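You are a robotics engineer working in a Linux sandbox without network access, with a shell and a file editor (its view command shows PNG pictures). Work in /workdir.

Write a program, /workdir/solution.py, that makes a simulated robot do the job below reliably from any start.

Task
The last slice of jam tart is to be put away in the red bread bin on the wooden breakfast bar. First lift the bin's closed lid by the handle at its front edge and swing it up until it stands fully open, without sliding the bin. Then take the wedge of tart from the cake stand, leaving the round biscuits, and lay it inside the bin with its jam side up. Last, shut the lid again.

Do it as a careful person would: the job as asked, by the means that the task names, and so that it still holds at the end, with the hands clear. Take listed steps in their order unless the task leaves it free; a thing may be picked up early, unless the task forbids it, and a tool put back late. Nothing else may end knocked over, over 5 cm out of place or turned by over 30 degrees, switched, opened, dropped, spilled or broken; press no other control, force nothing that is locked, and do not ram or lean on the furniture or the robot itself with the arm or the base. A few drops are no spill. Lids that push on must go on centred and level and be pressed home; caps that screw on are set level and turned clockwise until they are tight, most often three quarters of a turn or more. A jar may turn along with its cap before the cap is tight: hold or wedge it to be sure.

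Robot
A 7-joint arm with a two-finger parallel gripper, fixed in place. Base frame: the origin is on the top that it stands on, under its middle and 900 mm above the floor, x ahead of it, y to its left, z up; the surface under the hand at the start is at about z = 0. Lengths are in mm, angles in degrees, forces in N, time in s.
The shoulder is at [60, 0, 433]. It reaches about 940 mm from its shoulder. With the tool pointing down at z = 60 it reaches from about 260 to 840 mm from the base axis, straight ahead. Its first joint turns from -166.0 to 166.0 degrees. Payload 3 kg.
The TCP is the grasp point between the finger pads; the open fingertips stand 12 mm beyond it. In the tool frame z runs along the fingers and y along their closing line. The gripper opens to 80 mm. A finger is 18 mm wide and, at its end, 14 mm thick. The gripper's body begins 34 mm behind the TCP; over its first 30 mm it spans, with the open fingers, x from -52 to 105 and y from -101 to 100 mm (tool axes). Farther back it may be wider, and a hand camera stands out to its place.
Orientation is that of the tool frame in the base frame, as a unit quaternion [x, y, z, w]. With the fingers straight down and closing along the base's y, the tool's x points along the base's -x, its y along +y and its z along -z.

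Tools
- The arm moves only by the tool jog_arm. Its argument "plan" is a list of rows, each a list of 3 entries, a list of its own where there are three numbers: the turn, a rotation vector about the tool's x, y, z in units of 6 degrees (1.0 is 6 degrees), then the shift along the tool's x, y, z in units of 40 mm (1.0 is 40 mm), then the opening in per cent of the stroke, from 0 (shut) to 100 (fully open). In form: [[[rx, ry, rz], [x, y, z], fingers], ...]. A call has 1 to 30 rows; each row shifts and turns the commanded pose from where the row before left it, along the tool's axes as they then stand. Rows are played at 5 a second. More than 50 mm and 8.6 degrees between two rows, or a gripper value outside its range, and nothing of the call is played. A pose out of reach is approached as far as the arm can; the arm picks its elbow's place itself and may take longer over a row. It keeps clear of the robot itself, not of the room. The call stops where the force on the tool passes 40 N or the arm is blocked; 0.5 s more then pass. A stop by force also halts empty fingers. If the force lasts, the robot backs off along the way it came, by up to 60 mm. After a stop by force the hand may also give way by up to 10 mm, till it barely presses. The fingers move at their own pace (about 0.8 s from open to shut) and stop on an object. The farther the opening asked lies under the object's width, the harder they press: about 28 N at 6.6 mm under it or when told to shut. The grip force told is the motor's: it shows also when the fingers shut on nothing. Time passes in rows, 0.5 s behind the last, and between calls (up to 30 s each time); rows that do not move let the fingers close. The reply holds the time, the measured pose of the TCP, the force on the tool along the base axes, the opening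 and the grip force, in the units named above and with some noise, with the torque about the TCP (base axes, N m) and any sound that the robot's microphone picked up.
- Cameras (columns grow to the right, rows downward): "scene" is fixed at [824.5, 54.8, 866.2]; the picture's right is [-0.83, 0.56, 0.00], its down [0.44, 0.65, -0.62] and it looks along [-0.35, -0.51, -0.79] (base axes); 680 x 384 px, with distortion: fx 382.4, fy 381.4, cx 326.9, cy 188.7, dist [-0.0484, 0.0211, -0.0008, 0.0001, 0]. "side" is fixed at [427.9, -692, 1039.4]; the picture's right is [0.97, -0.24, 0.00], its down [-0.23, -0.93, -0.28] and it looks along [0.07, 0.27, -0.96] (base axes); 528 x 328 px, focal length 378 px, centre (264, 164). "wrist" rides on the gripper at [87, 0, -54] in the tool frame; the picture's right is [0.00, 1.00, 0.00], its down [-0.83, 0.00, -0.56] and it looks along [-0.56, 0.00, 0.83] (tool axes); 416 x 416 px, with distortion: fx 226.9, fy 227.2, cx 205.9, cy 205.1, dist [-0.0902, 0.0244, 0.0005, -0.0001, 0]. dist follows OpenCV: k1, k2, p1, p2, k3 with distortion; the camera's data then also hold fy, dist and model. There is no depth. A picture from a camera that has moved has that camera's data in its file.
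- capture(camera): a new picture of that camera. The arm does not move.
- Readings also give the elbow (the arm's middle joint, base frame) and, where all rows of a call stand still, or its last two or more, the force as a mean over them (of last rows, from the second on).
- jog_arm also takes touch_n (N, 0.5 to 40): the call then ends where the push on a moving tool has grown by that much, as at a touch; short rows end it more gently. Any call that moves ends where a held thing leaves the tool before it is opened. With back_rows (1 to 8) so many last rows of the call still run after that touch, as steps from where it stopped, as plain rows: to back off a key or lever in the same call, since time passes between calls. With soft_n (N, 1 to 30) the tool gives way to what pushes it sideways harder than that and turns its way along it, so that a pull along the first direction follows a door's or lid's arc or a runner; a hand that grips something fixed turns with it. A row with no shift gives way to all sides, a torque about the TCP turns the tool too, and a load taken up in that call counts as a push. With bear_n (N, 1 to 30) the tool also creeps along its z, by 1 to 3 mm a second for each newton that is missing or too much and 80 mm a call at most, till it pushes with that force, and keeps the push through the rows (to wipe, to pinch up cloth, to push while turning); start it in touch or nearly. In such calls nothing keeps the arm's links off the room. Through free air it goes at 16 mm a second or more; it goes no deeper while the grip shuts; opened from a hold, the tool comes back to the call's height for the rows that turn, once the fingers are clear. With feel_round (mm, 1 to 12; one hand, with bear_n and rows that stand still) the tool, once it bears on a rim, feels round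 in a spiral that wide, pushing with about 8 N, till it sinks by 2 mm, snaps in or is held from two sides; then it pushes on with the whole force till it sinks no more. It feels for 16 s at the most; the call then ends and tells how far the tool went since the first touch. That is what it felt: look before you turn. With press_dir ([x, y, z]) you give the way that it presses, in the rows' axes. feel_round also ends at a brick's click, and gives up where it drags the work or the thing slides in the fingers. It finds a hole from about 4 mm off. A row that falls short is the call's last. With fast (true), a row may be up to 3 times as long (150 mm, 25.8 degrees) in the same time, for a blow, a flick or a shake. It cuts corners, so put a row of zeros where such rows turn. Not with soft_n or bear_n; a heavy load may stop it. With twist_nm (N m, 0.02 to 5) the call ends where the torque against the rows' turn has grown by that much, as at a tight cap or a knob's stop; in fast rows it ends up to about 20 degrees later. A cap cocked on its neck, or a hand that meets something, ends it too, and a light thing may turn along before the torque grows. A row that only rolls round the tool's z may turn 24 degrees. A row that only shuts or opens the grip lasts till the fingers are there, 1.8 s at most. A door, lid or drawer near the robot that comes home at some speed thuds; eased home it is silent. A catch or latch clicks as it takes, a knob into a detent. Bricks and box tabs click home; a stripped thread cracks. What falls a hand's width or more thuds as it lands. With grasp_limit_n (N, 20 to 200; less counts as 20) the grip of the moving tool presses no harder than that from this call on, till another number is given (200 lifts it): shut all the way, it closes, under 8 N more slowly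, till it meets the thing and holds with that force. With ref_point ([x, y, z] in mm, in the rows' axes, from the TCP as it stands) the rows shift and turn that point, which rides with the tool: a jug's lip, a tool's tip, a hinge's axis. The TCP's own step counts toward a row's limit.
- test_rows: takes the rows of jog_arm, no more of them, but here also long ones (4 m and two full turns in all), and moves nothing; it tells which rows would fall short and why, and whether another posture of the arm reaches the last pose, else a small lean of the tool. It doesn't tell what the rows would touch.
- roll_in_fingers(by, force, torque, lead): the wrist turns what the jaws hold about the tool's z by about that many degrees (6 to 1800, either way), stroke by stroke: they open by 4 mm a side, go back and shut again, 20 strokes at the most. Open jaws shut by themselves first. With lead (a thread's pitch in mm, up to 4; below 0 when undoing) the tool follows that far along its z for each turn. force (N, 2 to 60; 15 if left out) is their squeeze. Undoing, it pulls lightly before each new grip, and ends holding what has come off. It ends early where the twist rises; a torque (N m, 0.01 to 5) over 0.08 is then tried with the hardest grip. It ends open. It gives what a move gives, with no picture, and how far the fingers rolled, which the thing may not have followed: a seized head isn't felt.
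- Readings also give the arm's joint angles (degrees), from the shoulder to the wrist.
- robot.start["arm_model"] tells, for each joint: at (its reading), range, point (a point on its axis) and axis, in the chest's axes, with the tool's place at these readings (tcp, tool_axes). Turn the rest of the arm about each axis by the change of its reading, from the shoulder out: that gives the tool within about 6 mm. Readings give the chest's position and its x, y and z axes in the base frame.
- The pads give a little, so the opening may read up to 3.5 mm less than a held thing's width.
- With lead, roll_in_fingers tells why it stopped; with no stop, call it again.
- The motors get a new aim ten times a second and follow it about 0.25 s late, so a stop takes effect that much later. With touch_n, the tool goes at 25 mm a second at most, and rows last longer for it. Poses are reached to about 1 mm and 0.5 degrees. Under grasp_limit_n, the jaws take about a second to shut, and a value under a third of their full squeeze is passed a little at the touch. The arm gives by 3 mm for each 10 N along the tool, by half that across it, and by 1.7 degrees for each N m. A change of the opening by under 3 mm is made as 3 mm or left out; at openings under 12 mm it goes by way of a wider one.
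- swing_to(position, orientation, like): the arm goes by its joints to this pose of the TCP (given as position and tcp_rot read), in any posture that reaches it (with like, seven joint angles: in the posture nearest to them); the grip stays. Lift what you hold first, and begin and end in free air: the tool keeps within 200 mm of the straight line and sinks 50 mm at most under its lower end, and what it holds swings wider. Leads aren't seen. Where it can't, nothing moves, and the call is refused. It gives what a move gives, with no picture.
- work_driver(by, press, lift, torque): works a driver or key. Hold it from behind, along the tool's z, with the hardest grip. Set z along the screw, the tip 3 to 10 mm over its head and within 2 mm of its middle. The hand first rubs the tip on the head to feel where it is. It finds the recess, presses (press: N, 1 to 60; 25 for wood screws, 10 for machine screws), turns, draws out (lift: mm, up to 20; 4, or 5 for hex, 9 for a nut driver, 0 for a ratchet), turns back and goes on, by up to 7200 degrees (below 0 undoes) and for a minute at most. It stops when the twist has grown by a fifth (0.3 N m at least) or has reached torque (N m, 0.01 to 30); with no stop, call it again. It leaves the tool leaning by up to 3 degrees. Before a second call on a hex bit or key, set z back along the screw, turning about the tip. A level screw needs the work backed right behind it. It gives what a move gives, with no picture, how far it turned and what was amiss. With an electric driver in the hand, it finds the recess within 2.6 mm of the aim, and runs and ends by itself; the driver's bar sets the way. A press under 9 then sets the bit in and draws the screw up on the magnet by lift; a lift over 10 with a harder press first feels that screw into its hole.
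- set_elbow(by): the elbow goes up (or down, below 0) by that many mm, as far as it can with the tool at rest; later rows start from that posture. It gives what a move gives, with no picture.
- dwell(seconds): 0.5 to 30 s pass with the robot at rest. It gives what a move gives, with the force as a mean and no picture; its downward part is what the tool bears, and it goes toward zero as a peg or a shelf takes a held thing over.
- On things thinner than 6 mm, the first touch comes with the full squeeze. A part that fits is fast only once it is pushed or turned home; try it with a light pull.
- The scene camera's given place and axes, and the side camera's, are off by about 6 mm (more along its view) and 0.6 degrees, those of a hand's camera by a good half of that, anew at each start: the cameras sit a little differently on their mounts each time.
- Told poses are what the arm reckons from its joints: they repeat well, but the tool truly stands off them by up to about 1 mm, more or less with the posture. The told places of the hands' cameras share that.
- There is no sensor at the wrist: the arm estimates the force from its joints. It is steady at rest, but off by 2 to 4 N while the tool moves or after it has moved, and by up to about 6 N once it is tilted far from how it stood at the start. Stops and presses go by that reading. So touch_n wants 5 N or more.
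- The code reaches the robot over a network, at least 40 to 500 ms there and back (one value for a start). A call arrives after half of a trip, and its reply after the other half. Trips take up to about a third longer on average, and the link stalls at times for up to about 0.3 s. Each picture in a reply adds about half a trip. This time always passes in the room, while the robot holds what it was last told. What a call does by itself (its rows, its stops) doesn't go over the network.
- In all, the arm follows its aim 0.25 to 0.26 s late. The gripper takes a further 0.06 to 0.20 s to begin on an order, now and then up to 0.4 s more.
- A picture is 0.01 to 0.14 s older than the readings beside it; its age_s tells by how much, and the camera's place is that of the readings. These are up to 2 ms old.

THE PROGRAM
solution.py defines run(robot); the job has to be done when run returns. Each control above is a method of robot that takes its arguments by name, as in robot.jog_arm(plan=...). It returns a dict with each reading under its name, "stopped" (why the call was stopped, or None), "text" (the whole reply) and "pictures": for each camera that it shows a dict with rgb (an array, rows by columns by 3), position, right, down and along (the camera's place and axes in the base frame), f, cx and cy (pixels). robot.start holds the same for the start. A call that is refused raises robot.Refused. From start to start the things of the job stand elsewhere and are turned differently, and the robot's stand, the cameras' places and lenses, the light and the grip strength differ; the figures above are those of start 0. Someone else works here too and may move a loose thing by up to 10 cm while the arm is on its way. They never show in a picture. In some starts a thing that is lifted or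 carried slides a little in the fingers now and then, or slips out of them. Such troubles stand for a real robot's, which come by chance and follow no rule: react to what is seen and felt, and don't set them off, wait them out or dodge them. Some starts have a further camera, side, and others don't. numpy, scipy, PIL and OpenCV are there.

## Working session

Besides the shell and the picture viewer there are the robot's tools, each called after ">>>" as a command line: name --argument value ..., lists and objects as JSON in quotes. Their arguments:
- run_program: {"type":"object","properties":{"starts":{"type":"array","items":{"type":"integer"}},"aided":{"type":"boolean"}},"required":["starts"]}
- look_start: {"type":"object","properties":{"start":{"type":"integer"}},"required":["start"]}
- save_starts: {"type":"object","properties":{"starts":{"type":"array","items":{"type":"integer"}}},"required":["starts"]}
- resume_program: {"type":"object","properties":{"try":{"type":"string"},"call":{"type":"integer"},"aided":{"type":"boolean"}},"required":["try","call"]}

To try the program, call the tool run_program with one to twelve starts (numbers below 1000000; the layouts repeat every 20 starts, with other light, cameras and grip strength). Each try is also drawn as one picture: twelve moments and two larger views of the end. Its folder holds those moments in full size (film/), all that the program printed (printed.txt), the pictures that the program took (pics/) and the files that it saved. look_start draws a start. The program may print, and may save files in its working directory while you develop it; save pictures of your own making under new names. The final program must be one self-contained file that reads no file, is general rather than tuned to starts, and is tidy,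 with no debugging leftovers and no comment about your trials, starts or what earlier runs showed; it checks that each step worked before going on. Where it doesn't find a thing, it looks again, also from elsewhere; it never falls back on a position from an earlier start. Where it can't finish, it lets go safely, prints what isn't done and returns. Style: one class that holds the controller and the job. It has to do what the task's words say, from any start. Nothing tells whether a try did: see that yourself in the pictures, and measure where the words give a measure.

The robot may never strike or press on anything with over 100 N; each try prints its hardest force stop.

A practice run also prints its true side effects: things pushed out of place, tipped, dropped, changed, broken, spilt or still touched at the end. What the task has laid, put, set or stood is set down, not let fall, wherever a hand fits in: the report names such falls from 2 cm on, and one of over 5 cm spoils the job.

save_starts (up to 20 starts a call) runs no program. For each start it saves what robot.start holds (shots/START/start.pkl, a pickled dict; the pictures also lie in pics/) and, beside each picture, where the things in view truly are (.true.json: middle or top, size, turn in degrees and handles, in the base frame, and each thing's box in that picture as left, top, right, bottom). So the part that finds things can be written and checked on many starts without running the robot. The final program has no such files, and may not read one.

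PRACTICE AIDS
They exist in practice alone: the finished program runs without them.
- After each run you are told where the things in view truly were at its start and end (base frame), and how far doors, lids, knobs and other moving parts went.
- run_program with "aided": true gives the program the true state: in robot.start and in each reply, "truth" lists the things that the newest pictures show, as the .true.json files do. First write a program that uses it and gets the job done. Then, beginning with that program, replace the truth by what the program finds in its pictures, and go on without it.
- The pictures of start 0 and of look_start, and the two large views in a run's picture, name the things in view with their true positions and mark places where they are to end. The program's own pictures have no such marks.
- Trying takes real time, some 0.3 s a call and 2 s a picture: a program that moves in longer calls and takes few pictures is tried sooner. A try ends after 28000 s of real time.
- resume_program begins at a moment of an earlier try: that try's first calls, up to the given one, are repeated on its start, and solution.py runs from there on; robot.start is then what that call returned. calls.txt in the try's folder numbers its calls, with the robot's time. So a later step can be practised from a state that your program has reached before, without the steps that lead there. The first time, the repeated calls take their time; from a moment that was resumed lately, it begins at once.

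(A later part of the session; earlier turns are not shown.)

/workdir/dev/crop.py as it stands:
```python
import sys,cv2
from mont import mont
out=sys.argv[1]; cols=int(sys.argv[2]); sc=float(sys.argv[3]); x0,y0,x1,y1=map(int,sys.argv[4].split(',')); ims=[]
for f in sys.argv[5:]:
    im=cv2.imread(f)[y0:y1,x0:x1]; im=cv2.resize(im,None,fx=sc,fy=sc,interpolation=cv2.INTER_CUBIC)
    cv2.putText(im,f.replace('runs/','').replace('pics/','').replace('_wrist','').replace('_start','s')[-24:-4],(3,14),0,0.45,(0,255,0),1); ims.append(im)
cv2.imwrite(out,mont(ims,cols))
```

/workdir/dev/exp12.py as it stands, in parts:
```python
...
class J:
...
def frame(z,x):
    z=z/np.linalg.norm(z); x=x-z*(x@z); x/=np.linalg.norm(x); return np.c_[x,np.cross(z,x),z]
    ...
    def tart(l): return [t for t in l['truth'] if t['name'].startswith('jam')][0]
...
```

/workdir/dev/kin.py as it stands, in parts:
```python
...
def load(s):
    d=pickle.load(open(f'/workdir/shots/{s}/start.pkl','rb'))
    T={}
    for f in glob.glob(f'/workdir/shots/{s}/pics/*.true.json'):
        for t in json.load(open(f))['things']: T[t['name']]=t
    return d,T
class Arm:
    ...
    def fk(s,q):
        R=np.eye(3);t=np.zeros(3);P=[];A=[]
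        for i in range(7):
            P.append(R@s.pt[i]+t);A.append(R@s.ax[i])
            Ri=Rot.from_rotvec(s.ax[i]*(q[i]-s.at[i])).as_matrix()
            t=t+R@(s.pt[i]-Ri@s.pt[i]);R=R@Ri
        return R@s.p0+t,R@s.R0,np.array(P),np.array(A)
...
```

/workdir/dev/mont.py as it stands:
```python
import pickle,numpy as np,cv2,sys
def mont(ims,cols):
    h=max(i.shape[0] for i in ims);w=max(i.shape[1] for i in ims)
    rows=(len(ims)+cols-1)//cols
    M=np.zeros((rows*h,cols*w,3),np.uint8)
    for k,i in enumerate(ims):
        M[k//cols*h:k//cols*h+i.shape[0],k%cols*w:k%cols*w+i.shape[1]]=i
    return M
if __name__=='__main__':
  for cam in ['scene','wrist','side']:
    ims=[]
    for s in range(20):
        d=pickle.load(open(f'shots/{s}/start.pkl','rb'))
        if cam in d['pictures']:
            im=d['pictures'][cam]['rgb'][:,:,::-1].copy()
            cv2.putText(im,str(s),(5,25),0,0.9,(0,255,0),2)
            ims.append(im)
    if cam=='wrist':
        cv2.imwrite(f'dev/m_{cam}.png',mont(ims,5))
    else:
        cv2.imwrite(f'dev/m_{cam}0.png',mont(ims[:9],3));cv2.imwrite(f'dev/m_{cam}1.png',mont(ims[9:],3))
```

View /workdir/dev/a.png

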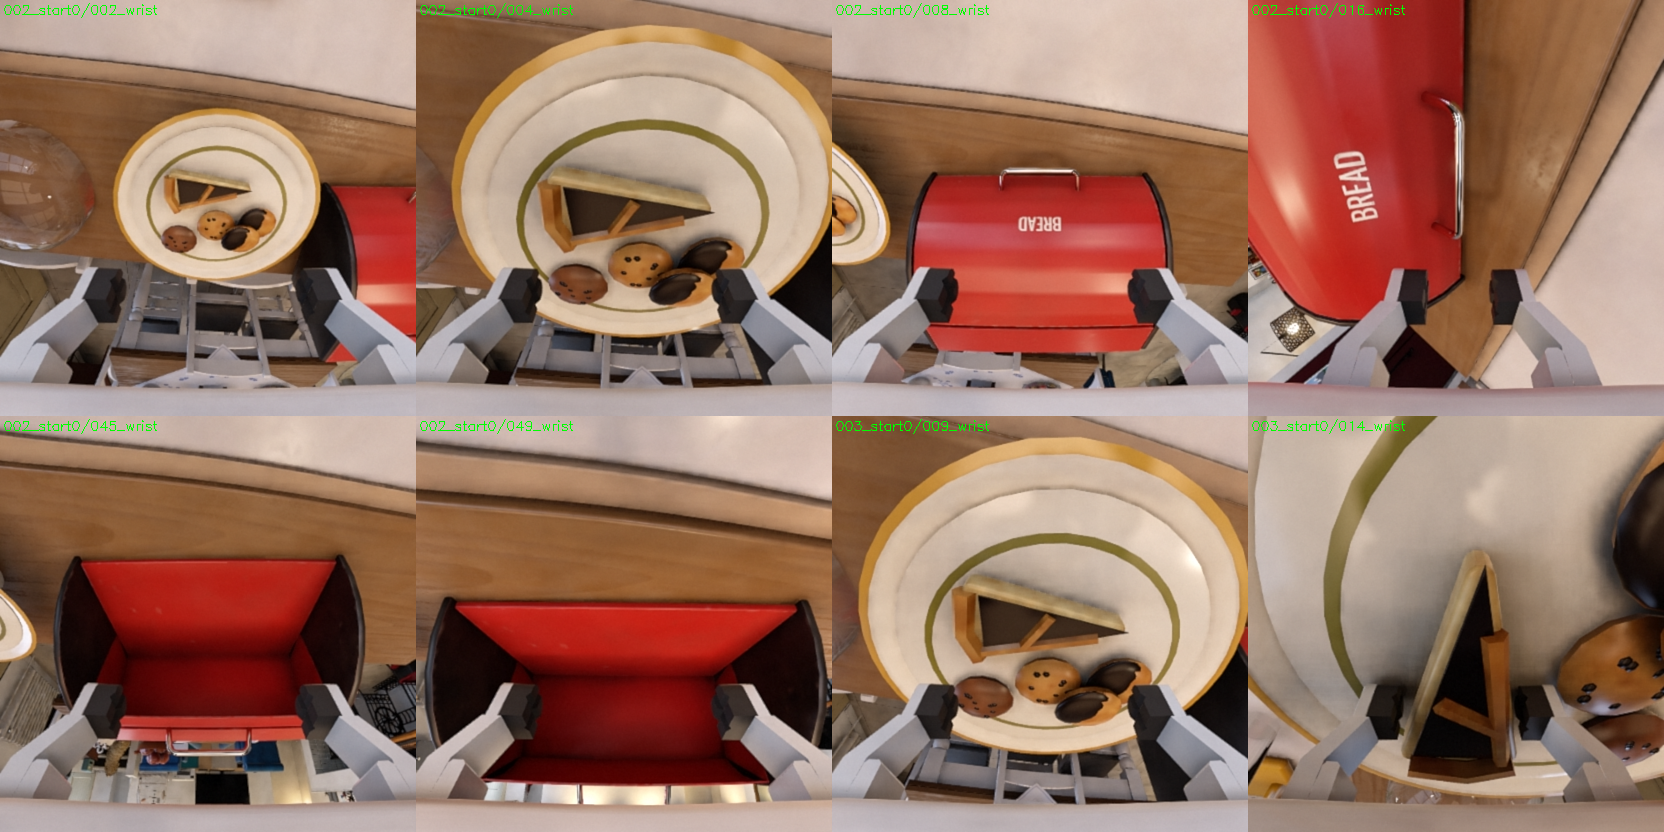

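```bash
cd /workdir && cat > dev/cam.py <<'EOF'
import numpy as np, cv2, json, pickle
def project(pic,P):
    P=np.asarray(P,float); d=P-np.array(pic['position'])
    z=d@np.array(pic['along']); x=d@np.array(pic['right'])/z; y=d@np.array(pic['down'])/z
    if 'dist' in pic:
        k1,k2,p1,p2,k3=pic['dist']; r2=x*x+y*y; g=1+r2*(k1+r2*(k2+r2*k3))
        x,y=x*g+2*p1*x*y+p2*(r2+2*x*x), y*g+p1*(r2+2*y*y)+2*p2*x*y
    return np.stack([pic['f']*x+pic['cx'],pic.get('fy',pic['f'])*y+pic['cy']],-1)
def ray(pic,uv):
    uv=np.asarray(uv,float).reshape(-1,1,2)
    K=np.array([[pic['f'],0,pic['cx']],[0,pic.get('fy',pic['f']),pic['cy']],[0,0,1.]])
    n=cv2.undistortPoints(uv,K,np.array(pic.get('dist',[0]*5),float)).reshape(-1,2)
    return n[:,:1]*np.array(pic['right'])+n[:,1:]*np.array(pic['down'])+np.array(pic['along'])
def onz(pic,uv,z):
    r=ray(pic,uv); c=np.array(pic['position']); return c+r*((z-c[2])/r[:,2])[:,None]
EOF
python3 - <<'EOF'
import sys; sys.path.insert(0,'dev')
from kin import *; from cam import *
np.set_printoptions(precision=1,suppress=True,linewidth=200)
d,T=load(11); a=Arm(d); print(d['arm_model']); p,R,P,A=a.fk(np.zeros(7)); print(P,A)
for s,pts in {1:[(737-680,171),(800-680,231),(890-680,157),(820-680,110)],11:[(1430-1360,332),(1582-1360,238)],2:[(1386-1360,258),(1528-1360,232),(1522-1360,139)],8:[(1815-1360,920-768),(1968-1360,902-768),(1793-1360,825-768),(1900-1360,815-768)]}.items():
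    d,T=load(s); print(s,onz(d['pictures']['scene'],pts,100)[:,:2].tolist())
d,T=load(1); print(onz(d['pictures']['scene'],[(818-680,121)],100))
d,T=load(2); print(onz(d['pictures']['scene'],[(1501-1360,146)],100))
d,T=load(11); print(onz(d['pictures']['scene'],[(1398-1360,236)],100))
EOF
python3 dev/crop.py dev/a.png 3 3 380,120,640,380 shots/10/pics/000_scene.png >/dev/null; python3 - <<'EOF'
import cv2,numpy as np
a=cv2.imread('/workdir/shots/10/pics/000_scene.png')[130:380,390:640]
b=cv2.imread('/workdir/shots/16/pics/000_scene.png')[0:250,290:540]
c=cv2.imread('/workdir/shots/3/pics/000_scene.png')[0:200,80:280]
cv2.imwrite('/workdir/dev/a.png',np.hstack([cv2.resize(x,(600,600),interpolation=cv2.INTER_CUBIC) for x in (a,b,c)]))
EOF
```

```text
{'at': [-10.82, -28.46, -0.65, 144.94, -0.2, 63.48, -11.22], 'range': [[-164.0, 164.0], [-99.0, 99.0], [-164.0, 164.0], [6.0, 174.0], [-164.0, 164.0], [-33.0, 179.0], [-209.0, 119.0]], 'point': [[60.0, 0.0, 0.0], [60.0, 0.0, 0.0], [-87.9, 28.3, 277.9], [-16.8, 13.7, 317.2], [356.2, -61.0, 219.8], [356.2, -61.0, 219.8], [442.7, -78.0, 112.8]], 'axis': [[0.0, 0.0, 1.0], [0.1878, 0.9822, 0.0], [-0.468, 0.0895, 0.8792], [0.1977, 0.9803, 0.0054], [0.8779, -0.1745, -0.446], [0.1961, 0.9806, 0.0023], [0.0011, 0.0021, -1.0]], 'slides': [False, False, False, False, False, False, False], 'tcp': [442.8, -77.8, 12.8], 'tool_axes': [[-1.0, 0.0015, -0.0011], [0.0015, 1.0, 0.0021], [0.0011, 0.0021, -1.0]]}
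[[  60.2   -0.1  433.1]
 [  60.2   -0.1  433.1]
 [  60.2   -0.1  749.2]
 [ 142.8   -0.1  749.1]
 [  60.3   -0.1 1133.1]
 [  60.3   -0.1 1133.1]
 [ -27.7   -0.  1240.1]] [[ 0.  0.  1.]
 [ 0.  1.  0.]
 [ 0.  0.  1.]
 [ 0.  1. -0.]
 [ 0.  0.  1.]
 [ 0.  1. -0.]
 [ 0.  0.  1.]]
1 [[-187.6467934629029, -135.47317220031502], [157.36093033464385, -128.0754631100977], [156.4002298487875, 209.91968111538569], [-207.12565849979796, 193.5835474625232]]
11 [[-196.79659841545214, -136.65799662624238], [144.2499903501286, -121.4583974180457]]
2 [[125.12625265335748, -121.99702734036913], [152.38992160202554, 229.02511005687478], [-173.7785527480164, 231.2683785776257]]
8 [[171.21072128885038, 198.80169648438175], [-219.8342876233337, 201.76718484966102], [124.34783424418316, -139.37841891512232], [-192.02227746853555, -137.15752252611037]]
[[-166.4  157.2  100. ]]
[[-164.2  168.5  100. ]]
[[-176.2  167.8  100. ]]
```

View /workdir/dev/a.png

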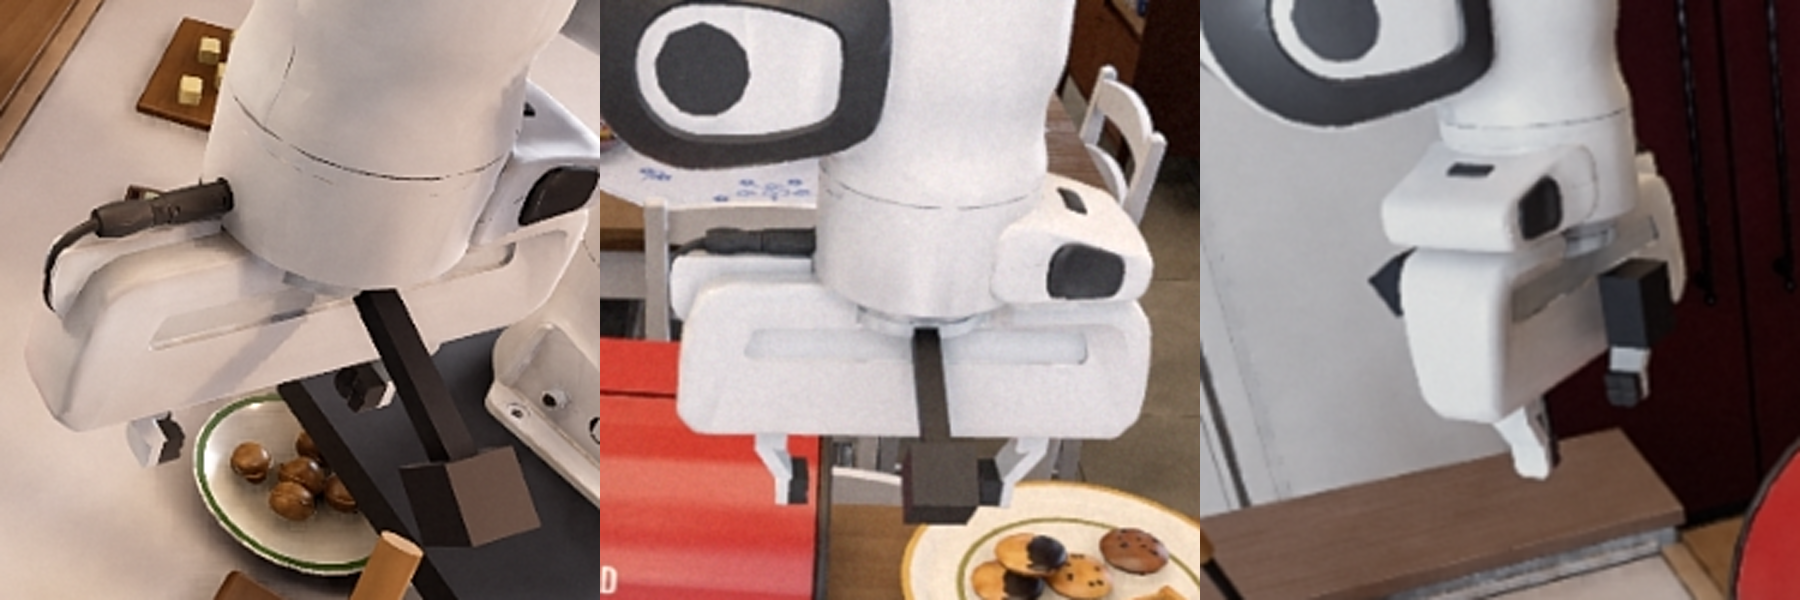

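```bash
cd /workdir && python3 - <<'EOF'
import sys; sys.path.insert(0,'dev')
from kin import *; from cam import *
out=[]
for s in (0,3,8,12,13,18,11,1):
    d,T=load(s); pic=d['pictures']['scene']; p=np.array(d['position']); R=Rot.from_quat(d['tcp_rot']).as_matrix()
    c=project(pic,p+R@np.array([0,0,-70.])); dist=np.linalg.norm(p-pic['position']); h=int(150*pic['f']/dist)
    k=400/(2*h)
    M=np.array([[k,0,200-k*c[0]],[0,k,200-k*c[1]]])
    im=cv2.warpAffine(pic['rgb'][...,::-1],M,(400,400),flags=cv2.INTER_CUBIC)
    for q,col in (((0,0,0),(0,255,0)),((87,0,-54),(0,0,255)),((-52,50,-50),(255,0,0)),((-52,-50,-50),(255,255,0))):
        u=project(pic,p+R@np.array(q,float)); u=M@np.r_[u,1]; cv2.circle(im,(int(u[0]),int(u[1])),3,col,-1)
    out.append(im)
cv2.imwrite('dev/a.png',np.vstack([np.hstack(out[:4]),np.hstack(out[4:])]))
EOF
```

```text
(no output)
```

View /workdir/dev/a.png

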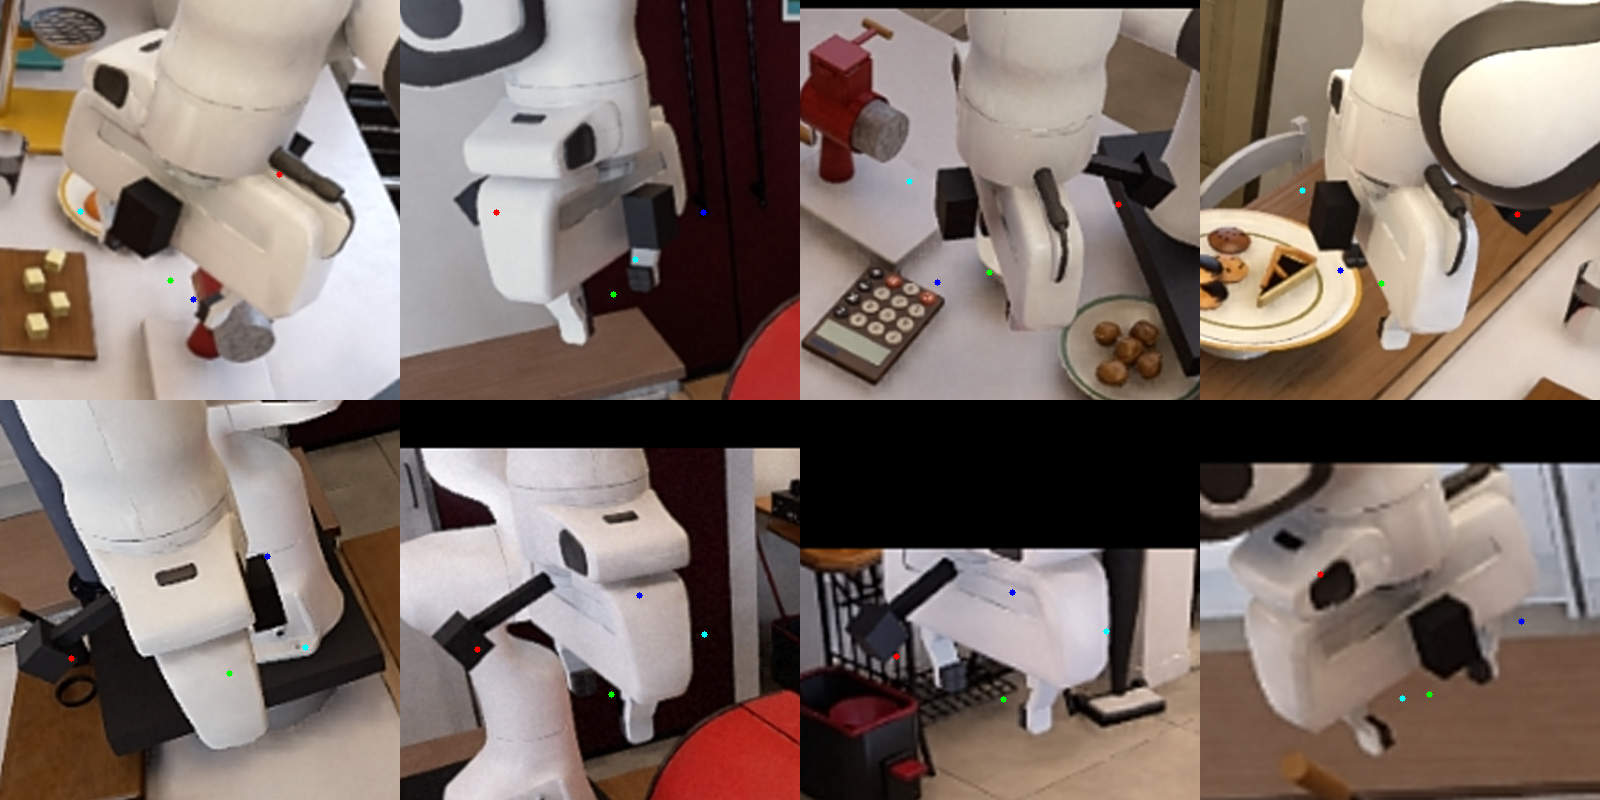

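```bash
mkdir -p /workdir/src && cd /workdir && cat > src/a_head.py <<'EOF'
"""Put the slice of jam tart away in the bread bin: open the lid, lay the tart in, shut the lid.

Lengths are in mm, forces in N; angles are in degrees except for joint vectors (radians).
"""
import itertools

import cv2
import numpy as np
from scipy.spatial.transform import Rotation

UP = np.array([0.0, 0.0, 1.0])

# The bin. Its own frame: origin under the middle of the hinge at z = 0, x out through the front,
# y along the hinge, z up. The lid's angle is 0 when shut.
BAR_Z = 20.0
HINGE_Z = 30.0
BIN_RADIUS = 175.5
BIN_BACK = -87.0
BIN_HALF = 190.0
BIN_INNER_HALF = 178.0
HANDLE_RADIUS = 205.5
HANDLE_ANGLE = 12.0
HANDLE_HALF = 55.0
LID_OPEN = 78.0

# The cake stand and the tart. The tart's own frame: origin in the middle of its length on its
# underside, x from the tip to the crust, z up.
STAND_RADIUS = 150.0
STAND_Z = 100.0
TART_OUTLINE = np.array([[-54.0, 0, 0], [50, 28.5, 0], [54, 0, 0], [50, -28.5, 0]])
GRIP_AT = 15.0              # the line that the pads pinch: over the slice's centre of mass
PAD_HALF = 9.0
TIP_LENGTH = 12.0
HANDLE_OPENING = 24.0
TART_OPENING = 54.0

# The arm as balls: (joints that carry it, joint point that it hangs from, offset at zero angles, radius).
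ARM_BALLS = [(3, 3, (0, 55, 0), 60), (4, 3, (0, -55, 0), 60), (4, 3, (-82, 0, 70), 60),
             (5, 4, (0, 0, -240), 58), (5, 4, (0, 40, -170), 52), (5, 4, (0, 80, -90), 40),
             (5, 4, (0, 80, 0), 52), (5, 4, (0, 20, 0), 52), (6, 4, (-44, 0, 0), 50),
             (6, 4, (-88, 0, -30), 47), (6, 4, (-88, 0, 0), 48), (6, 4, (-88, 0, 30), 47),
             (6, 4, (-88, 0, 55), 46), (6, 4, (-88, 0, 80), 46)]
# The hand as balls in the tool frame: x, y, z, radius.
HAND_BALLS = np.array(
    [(x, y, -42, 8) for x in (-13, 13) for y in np.linspace(-93, 93, 9)]
    + [(x, y, z, 8) for x in (-24, 24) for y in (-94, -47, 0, 47, 94) for z in (-66, -92)]
    + [(x, y, -135, 12) for x in (-26, 26) for y in (-88, 88)]
    + [(-40, 0, -57, 17), (-40, 0, -80, 17), (94, 0, -63, 22), (60, 0, -88, 10)], float)
# The robot's own stand: the plate as a box, the camera pole as a place and a radius.
ROBOT_PLATE = np.array([[-205.0, -135, 0], [155, 220, 100]])
ROBOT_POLE = (np.array([-168.0, 165]), 30.0)


# ---------------------------------------------------------------- poses

def turn(axis, degrees):
    return Rotation.from_rotvec(np.radians(degrees) * np.asarray(axis, float)).as_matrix()


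def pose(position, axes=np.eye(3)):
    matrix = np.eye(4)
    matrix[:3, :3], matrix[:3, 3] = axes, position
    return matrix


def flat_pose(x, y, z, yaw):
    return pose((x, y, z), turn(UP, yaw))


def yaw_of(frame):
    return np.degrees(np.arctan2(frame[1, 0], frame[0, 0]))


def wrap(degrees):
    return (degrees + 180.0) % 360.0 - 180.0


def apply(frame, points):
    return np.asarray(points, float) @ frame[:3, :3].T + frame[:3, 3]


def local(frame, points):
    return (np.asarray(points, float) - frame[:3, 3]) @ frame[:3, :3]


def shifted(frame, by):
    return pose(frame[:3, 3] + by, frame[:3, :3])


def backed(frame, by):
    return shifted(frame, -by * frame[:3, 2])


def between(a, b, count):
    """`count` poses in even steps from a (left out) to b."""
    spin = Rotation.from_matrix(a[:3, :3].T @ b[:3, :3]).as_rotvec()
    shares = np.arange(1, count + 1)[:, None] / count
    steps = np.tile(np.eye(4), (count, 1, 1))
    steps[:, :3, :3] = a[:3, :3] @ Rotation.from_rotvec(shares * spin).as_matrix()
    steps[:, :3, 3] = a[:3, 3] + shares * (b[:3, 3] - a[:3, 3])
    return list(steps)


def apart(a, b):
    """Distance and angle between two poses."""
    cosine = (np.trace(a[:3, :3].T @ b[:3, :3]) - 1) / 2
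    return np.linalg.norm(a[:3, 3] - b[:3, 3]), np.degrees(np.arccos(np.clip(cosine, -1, 1)))


def handle_point(lid, along=0.0):
    angle = np.radians(HANDLE_ANGLE + lid)
    return np.array([HANDLE_RADIUS * np.cos(angle), along, HINGE_Z + HANDLE_RADIUS * np.sin(angle)])


def handle_grip(hold, lid):
    """The tool's pose on the handle, in the bin's frame. A hold is: the side that the camera is on,
    the tool's slope with the lid shut and open, its slant along the bar and its place on the bar."""
    side, slope_shut, slope_open, slant, along = hold
    slope = slope_shut + (slope_open - slope_shut) * lid / LID_OPEN
    level = np.array([[0, 0, -1], [side, 0, 0], [0, -side, 0]], float)
    axes = turn((0, -1, 0), slope) @ level @ turn((0, 1, 0), slant)
    return backed(pose(handle_point(lid, along), axes), 2.0)


def tart_grip(flip, lean):
    """The tool's pose on the tart, in the tart's frame. The camera is at the tip's end unless `flip`
    is -1; a positive lean points the fingers toward the crust."""
    axes = turn((0, -1, 0), lean) @ np.diag([-flip, flip, -1.0])
    cos, sin = np.cos(np.radians(lean)), np.sin(np.radians(lean))
    height = 1.5 + TIP_LENGTH * cos + PAD_HALF * abs(sin)
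    return pose((GRIP_AT - PAD_HALF / cos - (height - 7.0) * sin / cos, 0, height), axes)


# ---------------------------------------------------------------- the arm's kinematics, for many postures at once

def arm_chain(model, chest):
    """The joints' points and axes and the tool's pose at zero angles, and the joints' ranges."""
    axes = np.array(model["axis"], float)
    given = dict(points=np.array(model["point"]) + chest, axes=axes / np.linalg.norm(axes, axis=1)[:, None],
                 tool=pose(np.array(model["tcp"]) + chest, np.array(model["tool_axes"]).T))
    tool, points, axes, _ = forward(given, -np.radians([model["at"]]))
    return dict(points=points[0], axes=axes[0], tool=tool[0], limits=np.radians(model["range"]).T)


def forward(chain, q):
    """Tool poses, joint points, joint axes and link motions for the postures q."""
    link = np.tile(np.eye(4), (len(q), 1, 1))
    links, points, axes = [link], [], []
    for point, axis, angle in zip(chain["points"], chain["axes"], q.T):
        points.append(link[:, :3, :3] @ point + link[:, :3, 3])
        axes.append(link[:, :3, :3] @ axis)
        twist = np.zeros((4, 4))
        twist[:3, :3] = np.cross(np.eye(3), axis)
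        twist[:3, 3] = np.cross(point, axis)
        angle = angle[:, None, None]
        link = link @ (np.eye(4) + np.sin(angle) * twist + (1 - np.cos(angle)) * (twist @ twist))
        links.append(link)
    return link @ chain["tool"], np.stack(points, 1), np.stack(axes, 1), links


def inverse(chain, q, goals, rounds):
    """Damped least-norm steps from q to the goals. Returns the postures and how far they miss."""
    lever = 300.0
    for left in range(rounds, -1, -1):
        tool, points, axes, _ = forward(chain, q)
        spin = Rotation.from_matrix(goals[:, :3, :3] @ tool[:, :3, :3].transpose(0, 2, 1)).as_rotvec()
        error = np.hstack([(goals[:, :3, 3] - tool[:, :3, 3]) / lever, spin])
        if not left:
            return q, lever * np.linalg.norm(error, axis=1)
        columns = np.concatenate([np.cross(axes, tool[:, None, :3, 3] - points) / lever, axes], axis=2)
        normal = columns.transpose(0, 2, 1) @ columns + 0.002 * np.eye(6)
        step = (columns @ np.linalg.solve(normal, error[:, :, None]))[:, :, 0]
        step /= np.maximum(1.0, np.abs(step).max(axis=1, keepdims=True) / 0.5)
        q = np.clip(q + step, *chain["limits"])


def arm_balls(chain, links):
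    centres = [links[carried][:, :3, :3] @ (chain["points"][joint] + offset) + links[carried][:, :3, 3]
               for carried, joint, offset, _ in ARM_BALLS]
    return np.stack(centres, 1), np.array([ball[3] for ball in ARM_BALLS], float)


def carried(frames, points):
    """Points that ride with each of the frames."""
    return np.einsum("...ij,mj->...mi", frames[..., :3, :3], points) + frames[..., None, :3, 3]


# ---------------------------------------------------------------- distances to the things around

def outside(*excess):
    """Signed distance to a solid, from the amounts by which a point lies beyond each of its bounds."""
    excess = np.stack(np.broadcast_arrays(*excess))
    return np.linalg.norm(np.maximum(excess, 0), axis=0) + np.minimum(excess.max(axis=0), 0)


def rod_distance(points, a, b):
    along = b - a
    share = np.clip(((points - a) * along).sum(-1) / (along * along).sum(-1), 0, 1)
    return np.linalg.norm(points - a - share[..., None] * along, axis=-1)


def bin_distance(points, hollow):
    """Distance to the bin, in its frame: as a solid, or as walls with the lid and handle up."""
    x, y, height = points[..., 0], np.abs(points[..., 1]), points[..., 2] - HINGE_Z
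    rim = np.hypot(np.maximum(x, 0), np.maximum(height, 0)) - BIN_RADIUS
    solid = outside(rim, BIN_BACK - x, y - BIN_HALF)
    if not hollow:
        return solid
    roof = outside(x - 38, y - BIN_HALF, BIN_BACK - x, 160 - height, height - BIN_RADIUS)
    handle = outside(np.abs(x) - 5, y - HANDLE_HALF - 5, 160 - height, height - HANDLE_RADIUS - 5)
    walls = np.maximum(solid, np.minimum(BIN_INNER_HALF - y, x - BIN_BACK - 10))
    return np.minimum(walls, np.minimum(roof, handle))


def stand_distance(points, stand, top):
    return outside(np.linalg.norm(points[..., :2] - stand[:2], axis=-1) - STAND_RADIUS, points[..., 2] - top)


def robot_distance(points, chain):
    """Distance to the robot's plate, pole and column."""
    low, high = ROBOT_PLATE
    shoulder = chain["points"][0]
    plate = outside(*np.moveaxis(np.maximum(low - points, points - high), -1, 0))
    pole = np.linalg.norm(points[..., :2] - ROBOT_POLE[0], axis=-1) - ROBOT_POLE[1]
    girth = np.interp(points[..., 2], (100, 240, 340, 400), (100, 70, 75, 125))
    column = rod_distance(points, shoulder * (1, 1, 0), shoulder - 60 * UP) - girth
    return np.minimum(plate, np.minimum(pole, column))


def shortfall(room, wanted):
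    """A cost that is 0 with the wanted room and grows steeply as the room runs out."""
    lack = np.clip(1 - room / wanted, 0, None)
    return 10 * lack ** 2 + 1000 * (room < 0.1 * wanted)
EOF
python3 - <<'EOF'
import sys; sys.path.insert(0,'dev')
exec(open('/workdir/src/a_head.py').read())
from kin import load; from cam import project
out=[]
for s in (18,19,4,11):
    d,T=load(s); ch=arm_chain(d['arm_model'],np.array(d['chest position'])); q=np.radians([d['joint angles']])
    tool,P,A,L=forward(ch,q); print(tool[0,:3,3],d['position'])
    c,r=arm_balls(ch,L); c=np.vstack([c[0],carried(tool,HAND_BALLS[:,:3])[0]]); r=np.r_[r,HAND_BALLS[:,3]]
    pic=d['pictures']['scene']; im=pic['rgb'][...,::-1].copy()
    for cc,rr in zip(c,r):
        z=(cc-pic['position'])@np.array(pic['along']); u=project(pic,cc)
        if abs(u).max()<2000: cv2.circle(im,(int(u[0]),int(u[1])),int(rr*pic['f']/z),(0,255,0),1)
    lo,hi=ROBOT_PLATE; u=project(pic,[(lo[0],lo[1],100),(hi[0],lo[1],100),(hi[0],hi[1],100),(lo[0],hi[1],100)]); cv2.polylines(im,[u.astype(np.int32)],True,(0,255,255))
    out.append(im)
cv2.imwrite('/workdir/dev/a.png',np.vstack([np.hstack(out[:2]),np.hstack(out[2:])]))
EOF
```

```text
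[ -12.460877   -461.42893827  466.92868629] [-12.7, -461.5, 466.7]
[ -85.168137   -408.84085164  425.13721803] [-84.8, -409.0, 425.2]
[461.11237107 136.17789609 437.13116073] [461.3, 136.0, 437.3]
[443.09434578 -78.09320467 446.46723169] [442.8, -77.8, 445.7]
```

View /workdir/dev/a.png

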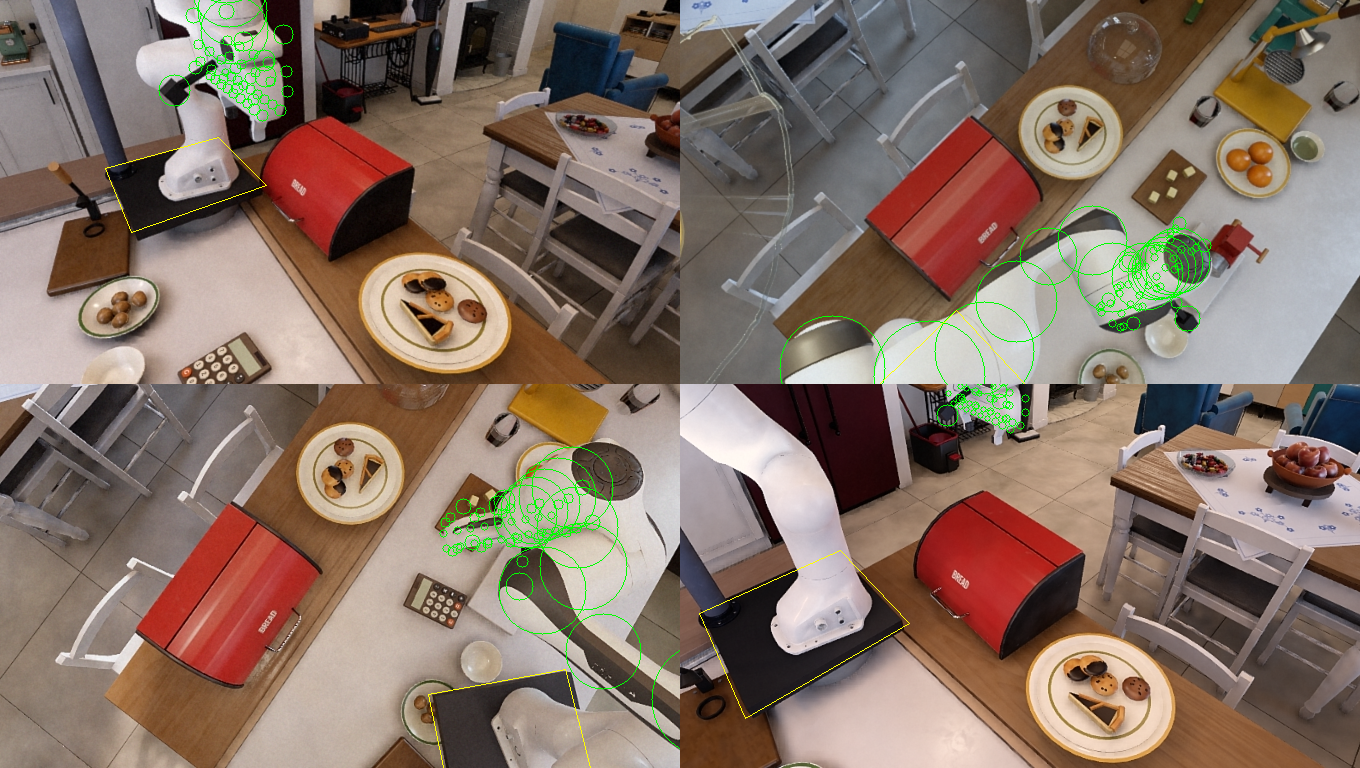

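```bash
cd /workdir && cat > src/c_plan.py <<'EOF'
    # ------------------------------------------------------------ planning

    def room(self, points, hollow):
        """Distance from each point to the nearest thing. Things that aren't known stay under CLUTTER_Z."""
        rooms = [robot_distance(points, self.chain)]
        if self.bin is None:
            rooms.append(points[..., 2] - CLUTTER_Z)
        else:
            at_bin = local(self.bin, points)
            rooms += [bin_distance(at_bin, hollow),
                      points[..., 2] - np.interp(at_bin[..., 0], (340, 560), (self.ground, CLUTTER_Z))]
        if self.stand is not None:
            rooms.append(stand_distance(points, self.stand, STAND_Z + 22))
        return np.min(rooms, axis=0)

    def hand_room(self, tools, hollow):
        return (self.room(carried(tools, HAND_BALLS[:, :3]), hollow) - HAND_BALLS[:, 3]).min(-1)

    def posture_cost(self, q, hollow):
        """Cost of each posture for the arm's nearness to things, to itself and to its joints' stops."""
        tool, points, _, links = forward(self.chain, q)
        centres, radii = arm_balls(self.chain, links)
        room = (self.room(centres, hollow) - radii).min(-1)
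        to_upper_arm = rod_distance(carried(tool, HAND_BALLS[:, :3]), points[:, :1], points[:, 2:3]).min(-1) - 80
        low, high = np.degrees(self.chain["limits"])
        low[3], high[5] = 28.0, 140.0       # short of the stretched elbow and of the folded wrist
        play = np.minimum(np.degrees(q) - low, high - np.degrees(q)).min(-1)
        return shortfall(np.minimum(room, to_upper_arm), 35.0) + shortfall(play, 20.0)

    def seeds(self, goals):
        """Postures to start the search for each goal from: the present one and five swings of the elbow."""
        wrist = goals[:, :3, 3] - 207 * goals[:, :3, 2] - self.chain["points"][0]
        bearing = np.arctan2(wrist[:, 1], wrist[:, 0])
        seeds = [np.tile(self.q, (len(goals), 1))]
        for swing in (0, -35, 35, -75, 75):
            q = np.tile(np.radians([swing, 20, -swing, 110, 0, 50, 0]), (len(goals), 1))
            q[:, 0] += bearing
            roll = forward(self.chain, q)[0][:, :3, :3].transpose(0, 2, 1) @ goals[:, :3, :3]
            roll = np.arctan2(roll[:, 1, 0] - roll[:, 0, 1], roll[:, 0, 0] + roll[:, 1, 1])
            middle = self.chain["limits"][:, 6].mean()
            q[:, 6] = middle + np.radians(wrap(np.degrees(roll - middle)))
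            seeds.append(np.clip(q, *self.chain["limits"]))
        return np.stack(seeds, 1)

    def rank(self, options, hollow=False, from_here=False):
        """Sorts options, each (choice, cost, tool path), by how well the arm can follow their paths.
        Returns the feasible ones as (choice, postures along the path), best first."""
        if not options:
            return []
        paths = np.array([option[2] for option in options])
        cost = np.array([option[1] for option in options]) + shortfall(self.hand_room(paths, hollow).min(-1), 14.0)
        which = np.argsort(cost)[:400]
        seeds = self.seeds(paths[which, 0])[:, :1 if from_here else None]
        which = np.repeat(which, seeds.shape[1])
        q, miss = inverse(self.chain, seeds.reshape(-1, 7), paths[which, 0], 20)
        cost = cost[which] + 0.25 * np.abs(q - self.q).sum(-1) + 1000 * (miss > 1)
        postures, worst = q[:, None], self.posture_cost(q, hollow)
        for step in range(1, paths.shape[1]):
            alive = cost + worst < 1000
            which, cost, worst, postures = which[alive], cost[alive], worst[alive], postures[alive]
            if not len(which):
                return []
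            q, miss = inverse(self.chain, postures[:, -1], paths[which, step], 4)
            leap = np.clip(np.abs(q - postures[:, -1]).max(-1) - 0.45, 0, None)
            worst = np.maximum(worst, self.posture_cost(q, hollow) + 20 * leap + 1000 * (miss > 1.5))
            postures = np.concatenate([postures, q[:, None]], axis=1)
        cost += worst
        self.best_cost = cost.min()
        return [(options[which[i]][0], postures[i]) for i in np.argsort(cost) if cost[i] < 1000]

    def lid_options(self, start, end):
        """Ways to hold the handle while the lid goes from one angle to another."""
        options = []
        for hold in itertools.product((1, -1), (44, 49, 54), (48, 56, 68, 82), (0, -12, 12, -24, 24, -36, 36),
                                      (0, -25, 25)):
            _, slope_shut, slope_open, slant, along = hold
            arc = [self.bin @ handle_grip(hold, lid) for lid in np.linspace(start, end, 7)]
            path = [backed(arc[0], 130), backed(arc[0], 60)] + arc + [backed(arc[-1], 45), backed(arc[-1], 90)]
            cost = (slant / 20) ** 2 + abs(along) / 50 + abs(slope_open - slope_shut) / 60
            options.append((hold, cost, path))
        return options

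    def carry_path(self, tart, grip, route):
        """The tool's way with the tart from where it lies to the bin's floor. A route is: how far the
        tart is turned, where it is laid, and how far out and how high it passes the bin's side."""
        spin, place, out, height = route
        start = local(self.bin, tart[:3, 3])
        side = np.clip(start[1], -BIN_HALF - 20, BIN_HALF + 20)
        lifted = start + 20 * UP
        if abs(start[1]) > BIN_INNER_HALF:
            corner = [(out, side, height), (min(out, 150), place[1] + 0.3 * (side - place[1]), 0.5 * (height + 50))]
        else:
            corner = [(start[0], start[1], 55), (place[0], place[1], 50)]
        marks = np.array([start, lifted, *corner, (*place, HINGE_Z + 14), (*place, HINGE_Z)])
        counts = (1, 5, 4, 3, 1)
        points = np.vstack([marks[:1]] + [np.linspace(a, b, n + 1)[1:] for a, b, n in zip(marks, marks[1:], counts)])
        shares = np.clip((np.arange(len(points)) - 1) / 10, 0, 1)
        return [flat_pose(*apply(self.bin, point), yaw_of(tart) + share * spin) @ grip
                for point, share in zip(points, shares)]

    def carry_options(self, tart, grips):
        """Ways to take the tart with one of the grips, each (cost, grip), and to lay it in the bin."""
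        options = []
        for (grip_cost, grip), heading, depth, (out, height) in itertools.product(
                grips, (0, 30, -30, 150, -150, 180), (50, 70, 90), ((215, 120), (170, 150), (130, 185))):
            spin = wrap(yaw_of(self.bin) + heading - yaw_of(tart))
            route = (spin, (depth, 0.0), out, height)
            path = self.carry_path(tart, grip, route)
            body = carried(np.array(path[2:-1]) @ np.linalg.inv(grip), TART_OUTLINE)
            room = bin_distance(local(self.bin, body), True).min()
            if self.stand is not None:
                room = min(room, stand_distance(body, self.stand, STAND_Z + 8).min())
            cost = grip_cost + shortfall(room, 12.0) + abs(spin) / 150 + depth / 25 + height / 50
            path = [shifted(path[0], 90 * UP)] + path + [shifted(path[-1], 35 * UP)]
            options.append(((grip, route), cost, path))
        return options
EOF
cat > dev/plantest.py <<'EOF'
import sys,time; sys.path.insert(0,'/workdir/dev')
from kin import load
src=open('/workdir/src/a_head.py').read()+'\nCLUTTER_Z=310.0\nclass P:\n'+open('/workdir/src/c_plan.py').read()
exec(src)
np.set_printoptions(precision=0,suppress=True,linewidth=200)
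def setup(s):
    d,T=load(s); p=P(); p.chain=arm_chain(d['arm_model'],np.array(d['chest position'])); p.q=np.radians(d['joint angles'])
    piv=T['bread bin lid']['pivot']; p.bin=flat_pose(piv[0],piv[1],0,T['bread bin']['yaw']-90); p.ground=BAR_Z
    t=T['jam tart slice']; tart=flat_pose(*t['centre'][:2],100,t['yaw'])
    p.stand=apply(tart,(-5,35 if s!=8 else -80,0))
    return p,tart
if __name__=='__main__':
  for s in map(int,sys.argv[1:]):
    p,tart=setup(s); t=time.time()
    r=p.rank(p.lid_options(0,78)); 
    print(s,'lid',len(r),r and (r[0][0],round(p.best_cost,1),np.degrees(r[0][1][2]),np.degrees(r[0][1][8])),round(time.time()-t,1)); t=time.time()
    if r: p.q=r[0][1][-1]
    grips=[(abs(l)/8+(f<0)*0.5,tart_grip(f,l)) for f in (1,-1) for l in (0,8,-8,15,-15,25,-25)]
    r=p.rank(p.carry_options(tart,grips),hollow=True)
    if r:
        g,route=r[0][0]; print('   tart',len(r),'flip',-np.sign(g[0,0]),'lean',round(np.degrees(np.arcsin(g[0,2]))),round(route[0]),route[1:],round(p.best_cost,1),np.degrees(r[0][1][1]),np.degrees(r[0][1][-2]),round(time.time()-t,1))
    else: print('   tart none')
EOF
export OMP_NUM_THREADS=1; (python3 dev/plantest.py 0 1 2 3 4 5 6 7 8 9 > /tmp/a.txt &) ; python3 dev/plantest.py 10 11 12 13 14 15 16 17 18 19 > /tmp/b.txt; sleep 3; cat /tmp/a.txt /tmp/b.txt | sed 's/array//g; s/np.float64//g; s/  */ /g; s/\.,/,/g'
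```

```text
0 lid 769 ((-1, 54, 56, 12, 0), (1.5), ([-28, 49, -1, 103, 128, 14, -35.]), ([-24, 55, -11, 74, 50, 24, 50.])) 0.8
 tart 117 flip -1.0 lean -15 -125 ((90, 0.0), 215, 120) 12.6 [ -57. 69. -18. 56. 31. 69. -143.] [ -0. 75. -37. 78. 51. 31. 9.] 1.0
1 lid 526 ((1, 49, 48, 12, 0), (1.6), ([ 55, 45, -3, 112, -133, 22, 53.]), ([ 51, 48, -4, 86, -66, 14, -20.])) 0.7
 tart 30 flip 1.0 lean 15 49 ((90, 0.0), 215, 120) 23.2 [ 14. 71. -5. 54. -10. 45. 55.] [ 49. 61. 1. 88. -26. 21. 59.] 0.9
2 lid 741 ((1, 49, 48, 12, 0), (1.8), ([ 62, 54, 24, 102, -140, 23, 27.]), ([ 71, 62, 24, 68, -74, 21, -40.])) 0.8
 tart none
3 lid 545 ((1, 49, 48, 12, 0), (1.4), ([ 54, 45, 11, 114, -130, 29, 44.]), ([ 52, 48, 11, 85, -79, 21, -14.])) 0.7
 tart 120 flip -1.0 lean -15 -121 ((90, 0.0), 215, 120) 12.5 [ 2. 64. 28. 72. -15. 58. -119.] [ 84. 62. -20. 91. 19. 19. 32.] 1.0
4 lid 454 ((1, 54, 56, 0, 0), (1.3), ([ 18, 60, 42, 111, -129, 34, 19.]), ([ 25, 64, 48, 76, -82, 37, -34.])) 0.7
 tart 120 flip -1.0 lean -15 -132 ((90, 0.0), 215, 120) 12.2 [ -2. 72. 37. 61. -26. 66. -120.] [ 74. 64. -15. 83. 4. 24. 49.] 0.9
5 lid 405 ((1, 54, 56, 0, 0), (1.3), ([ 72, 49, -5, 104, -114, 12, 47.]), ([ 54, 52, 11, 79, -49, 23, -33.])) 0.7
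 tart 120 flip -1.0 lean -15 -132 ((90, 0.0), 215, 120) 12.3 [ -0. 63. 28. 73. -16. 58. -120.] [ 90. 69. -27. 80. 23. 30. 48.] 0.9
6 lid 485 ((-1, 49, 48, 12, 25), (4.3), ([-62, 29, -14, 154, 85, 49, -81.]), ([-43, -1, -2, 157, 85, 39, -40.])) 0.7
 tart 37 flip -1.0 lean -15 -102 ((90, 0.0), 170, 150) 17.0 [ -72. 67. 0. 56. 0. 72. -179.] [ -52. 35. 9. 143. 141. 10. -190.] 0.9
7 lid 408 ((1, 54, 56, 0, 0), (1.1), ([ 61, 51, 6, 100, -111, 17, 35.]), ([ 49, 59, 21, 68, -54, 30, -36.])) 0.7
 tart 117 flip -1.0 lean -15 -132 ((90, 0.0), 215, 120) 12.1 [ 4. 60. 28. 80. -15. 53. -115.] [ 86. 73. -25. 70. 19. 34. 50.] 1.0
8 lid 555 ((1, 54, 48, 0, 0), (1.1), ([ 46, 43, 5, 115, -140, 17, 60.]), ([ 50, 44, -7, 94, -68, 2, -13.])) 0.7
 tart 186 flip -1.0 lean -8 86 ((90, 0.0), 215, 120) 9.6 [ 24. 54. -12. 87. 4. 36. 63.] [ 45. 56. 6. 97. -19. 20. 28.] 1.0
9 lid 444 ((1, 54, 56, 0, 0), (1.1), ([ 36, 51, 30, 113, -127, 29, 34.]), ([ 35, 54, 34, 84, -73, 29, -27.])) 0.7
 tart 120 flip -1.0 lean -15 -130 ((90, 0.0), 215, 120) 12.2 [ -1. 66. 37. 75. -26. 58. -111.] [ 84. 62. -19. 90. 11. 22. 49.] 1.0
10 lid 318 ((1, 49, 48, 0, 0), (1.3), ([ 52, 55, 23, 100, -120, 31, 35.]), ([ 49, 64, 30, 65, -78, 30, -21.])) 0.7
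 tart 107 flip -1.0 lean -15 -132 ((90, 0.0), 215, 120) 12.2 [ 8. 59. 28. 82. -15. 52. -113.] [ 89. 76. -25. 64. 18. 37. 53.] 1.0
11 lid 176 ((-1, 49, 56, 24, 25), (7.6), ([-40, 30, -17, 159, 98, 55, -74.]), ([-23, 2, -7, 152, 80, 38, -18.])) 0.5
 tart 12 flip -1.0 lean -8 -107 ((90, 0.0), 130, 185) 21.1 [ -99. 51. 34. 100. -35. 48. -153.] [-41. 40. 16. 160. 15. -27. -42.] 1.0
12 lid 282 ((1, 54, 48, 12, 0), (1.8), ([ -3, 62, -34, 98, -46, 1, -6.]), ([-28, 71, -10, 46, -31, 30, -43.])) 0.8
 tart 7 flip 1.0 lean 15 48 ((90, 0.0), 215, 120) 29.3 [-62. 66. -5. 64. -12. 44. 71.] [-34. 85. 5. 39. -22. 47. 58.] 0.9
13 lid 689 ((-1, 49, 48, 12, 25), (1.6), ([-98, 31, 15, 148, 78, 35, -71.]), ([-84, 8, 31, 146, 80, 36, -35.])) 0.8
 tart 41 flip -1.0 lean -8 -107 ((90, 0.0), 130, 185) 16.2 [ -95. 70. 32. 60. -33. 66. -166.] [-66. 38. 8. 153. -7. -15. -48.] 0.9
14 lid 508 ((1, 54, 56, 12, 0), (1.5), ([ 17, 52, 36, 118, -124, 42, 24.]), ([ 20, 55, 42, 85, -86, 42, -24.])) 0.7
 tart 78 flip -1.0 lean -15 -139 ((90, 0.0), 215, 120) 13.4 [ -3. 84. 51. 42. -42. 78. -124.] [ 44. 59. 7. 92. -41. 23. 74.] 0.9
15 lid 452 ((1, 54, 56, 12, 0), (1.6), ([ 43, 50, 25, 111, -111, 39, 27.]), ([ 40, 55, 32, 77, -76, 43, -23.])) 0.6
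 tart 120 flip -1.0 lean -15 -130 ((90, 0.0), 215, 120) 12.1 [ -6. 63. 38. 81. -26. 55. -111.] [ 80. 64. -18. 86. 9. 24. 50.] 0.9
16 lid 891 ((-1, 49, 48, 12, 0), (1.0), ([-88, 32, 11, 142, 79, 37, -66.]), ([-74, 13, 23, 139, 77, 35, -31.])) 0.8
 tart 17 flip 1.0 lean 15 46 ((90, 0.0), 215, 120) 27.0 [-89. 65. 18. 71. -29. 33. 19.] [-48. 43. -13. 141. -41. -23. 18.] 0.9
17 lid 529 ((1, 49, 48, 12, 0), (1.4), ([ 62, 50, 0, 102, -115, 23, 37.]), ([ 53, 58, 9, 68, -65, 27, -26.])) 0.7
 tart 54 flip -1.0 lean -8 -102 ((90, 0.0), 130, 185) 14.6 [ 12. 75. 25. 47. -20. 66. -122.] [58. 69. 4. 70. -8. 34. 17.] 0.9
18 lid 432 ((-1, 49, 56, 24, 25), (4.3), ([-101, 31, 12, 151, 52, 41, -61.]), ([-84, 1, 30, 153, 61, 48, -22.])) 0.6
 tart 35 flip -1.0 lean -15 -98 ((90, 0.0), 170, 150) 17.3 [ -81. 70. 0. 50. 0. 75. -179.] [ -59. 34. 10. 145. 142. 10. -194.] 0.9
19 lid 894 ((-1, 49, 48, 0, 0), (1.0), ([-99, 31, 17, 147, 88, 32, -85.]), ([-84, 5, 35, 149, 92, 29, -49.])) 0.8
 tart 18 flip -1.0 lean -8 -102 ((90, 0.0), 130, 185) 17.1 [ -91. 73. 32. 55. -33. 69. -169.] [-70. 38. 8. 149. -14. -10. -54.] 0.9
```

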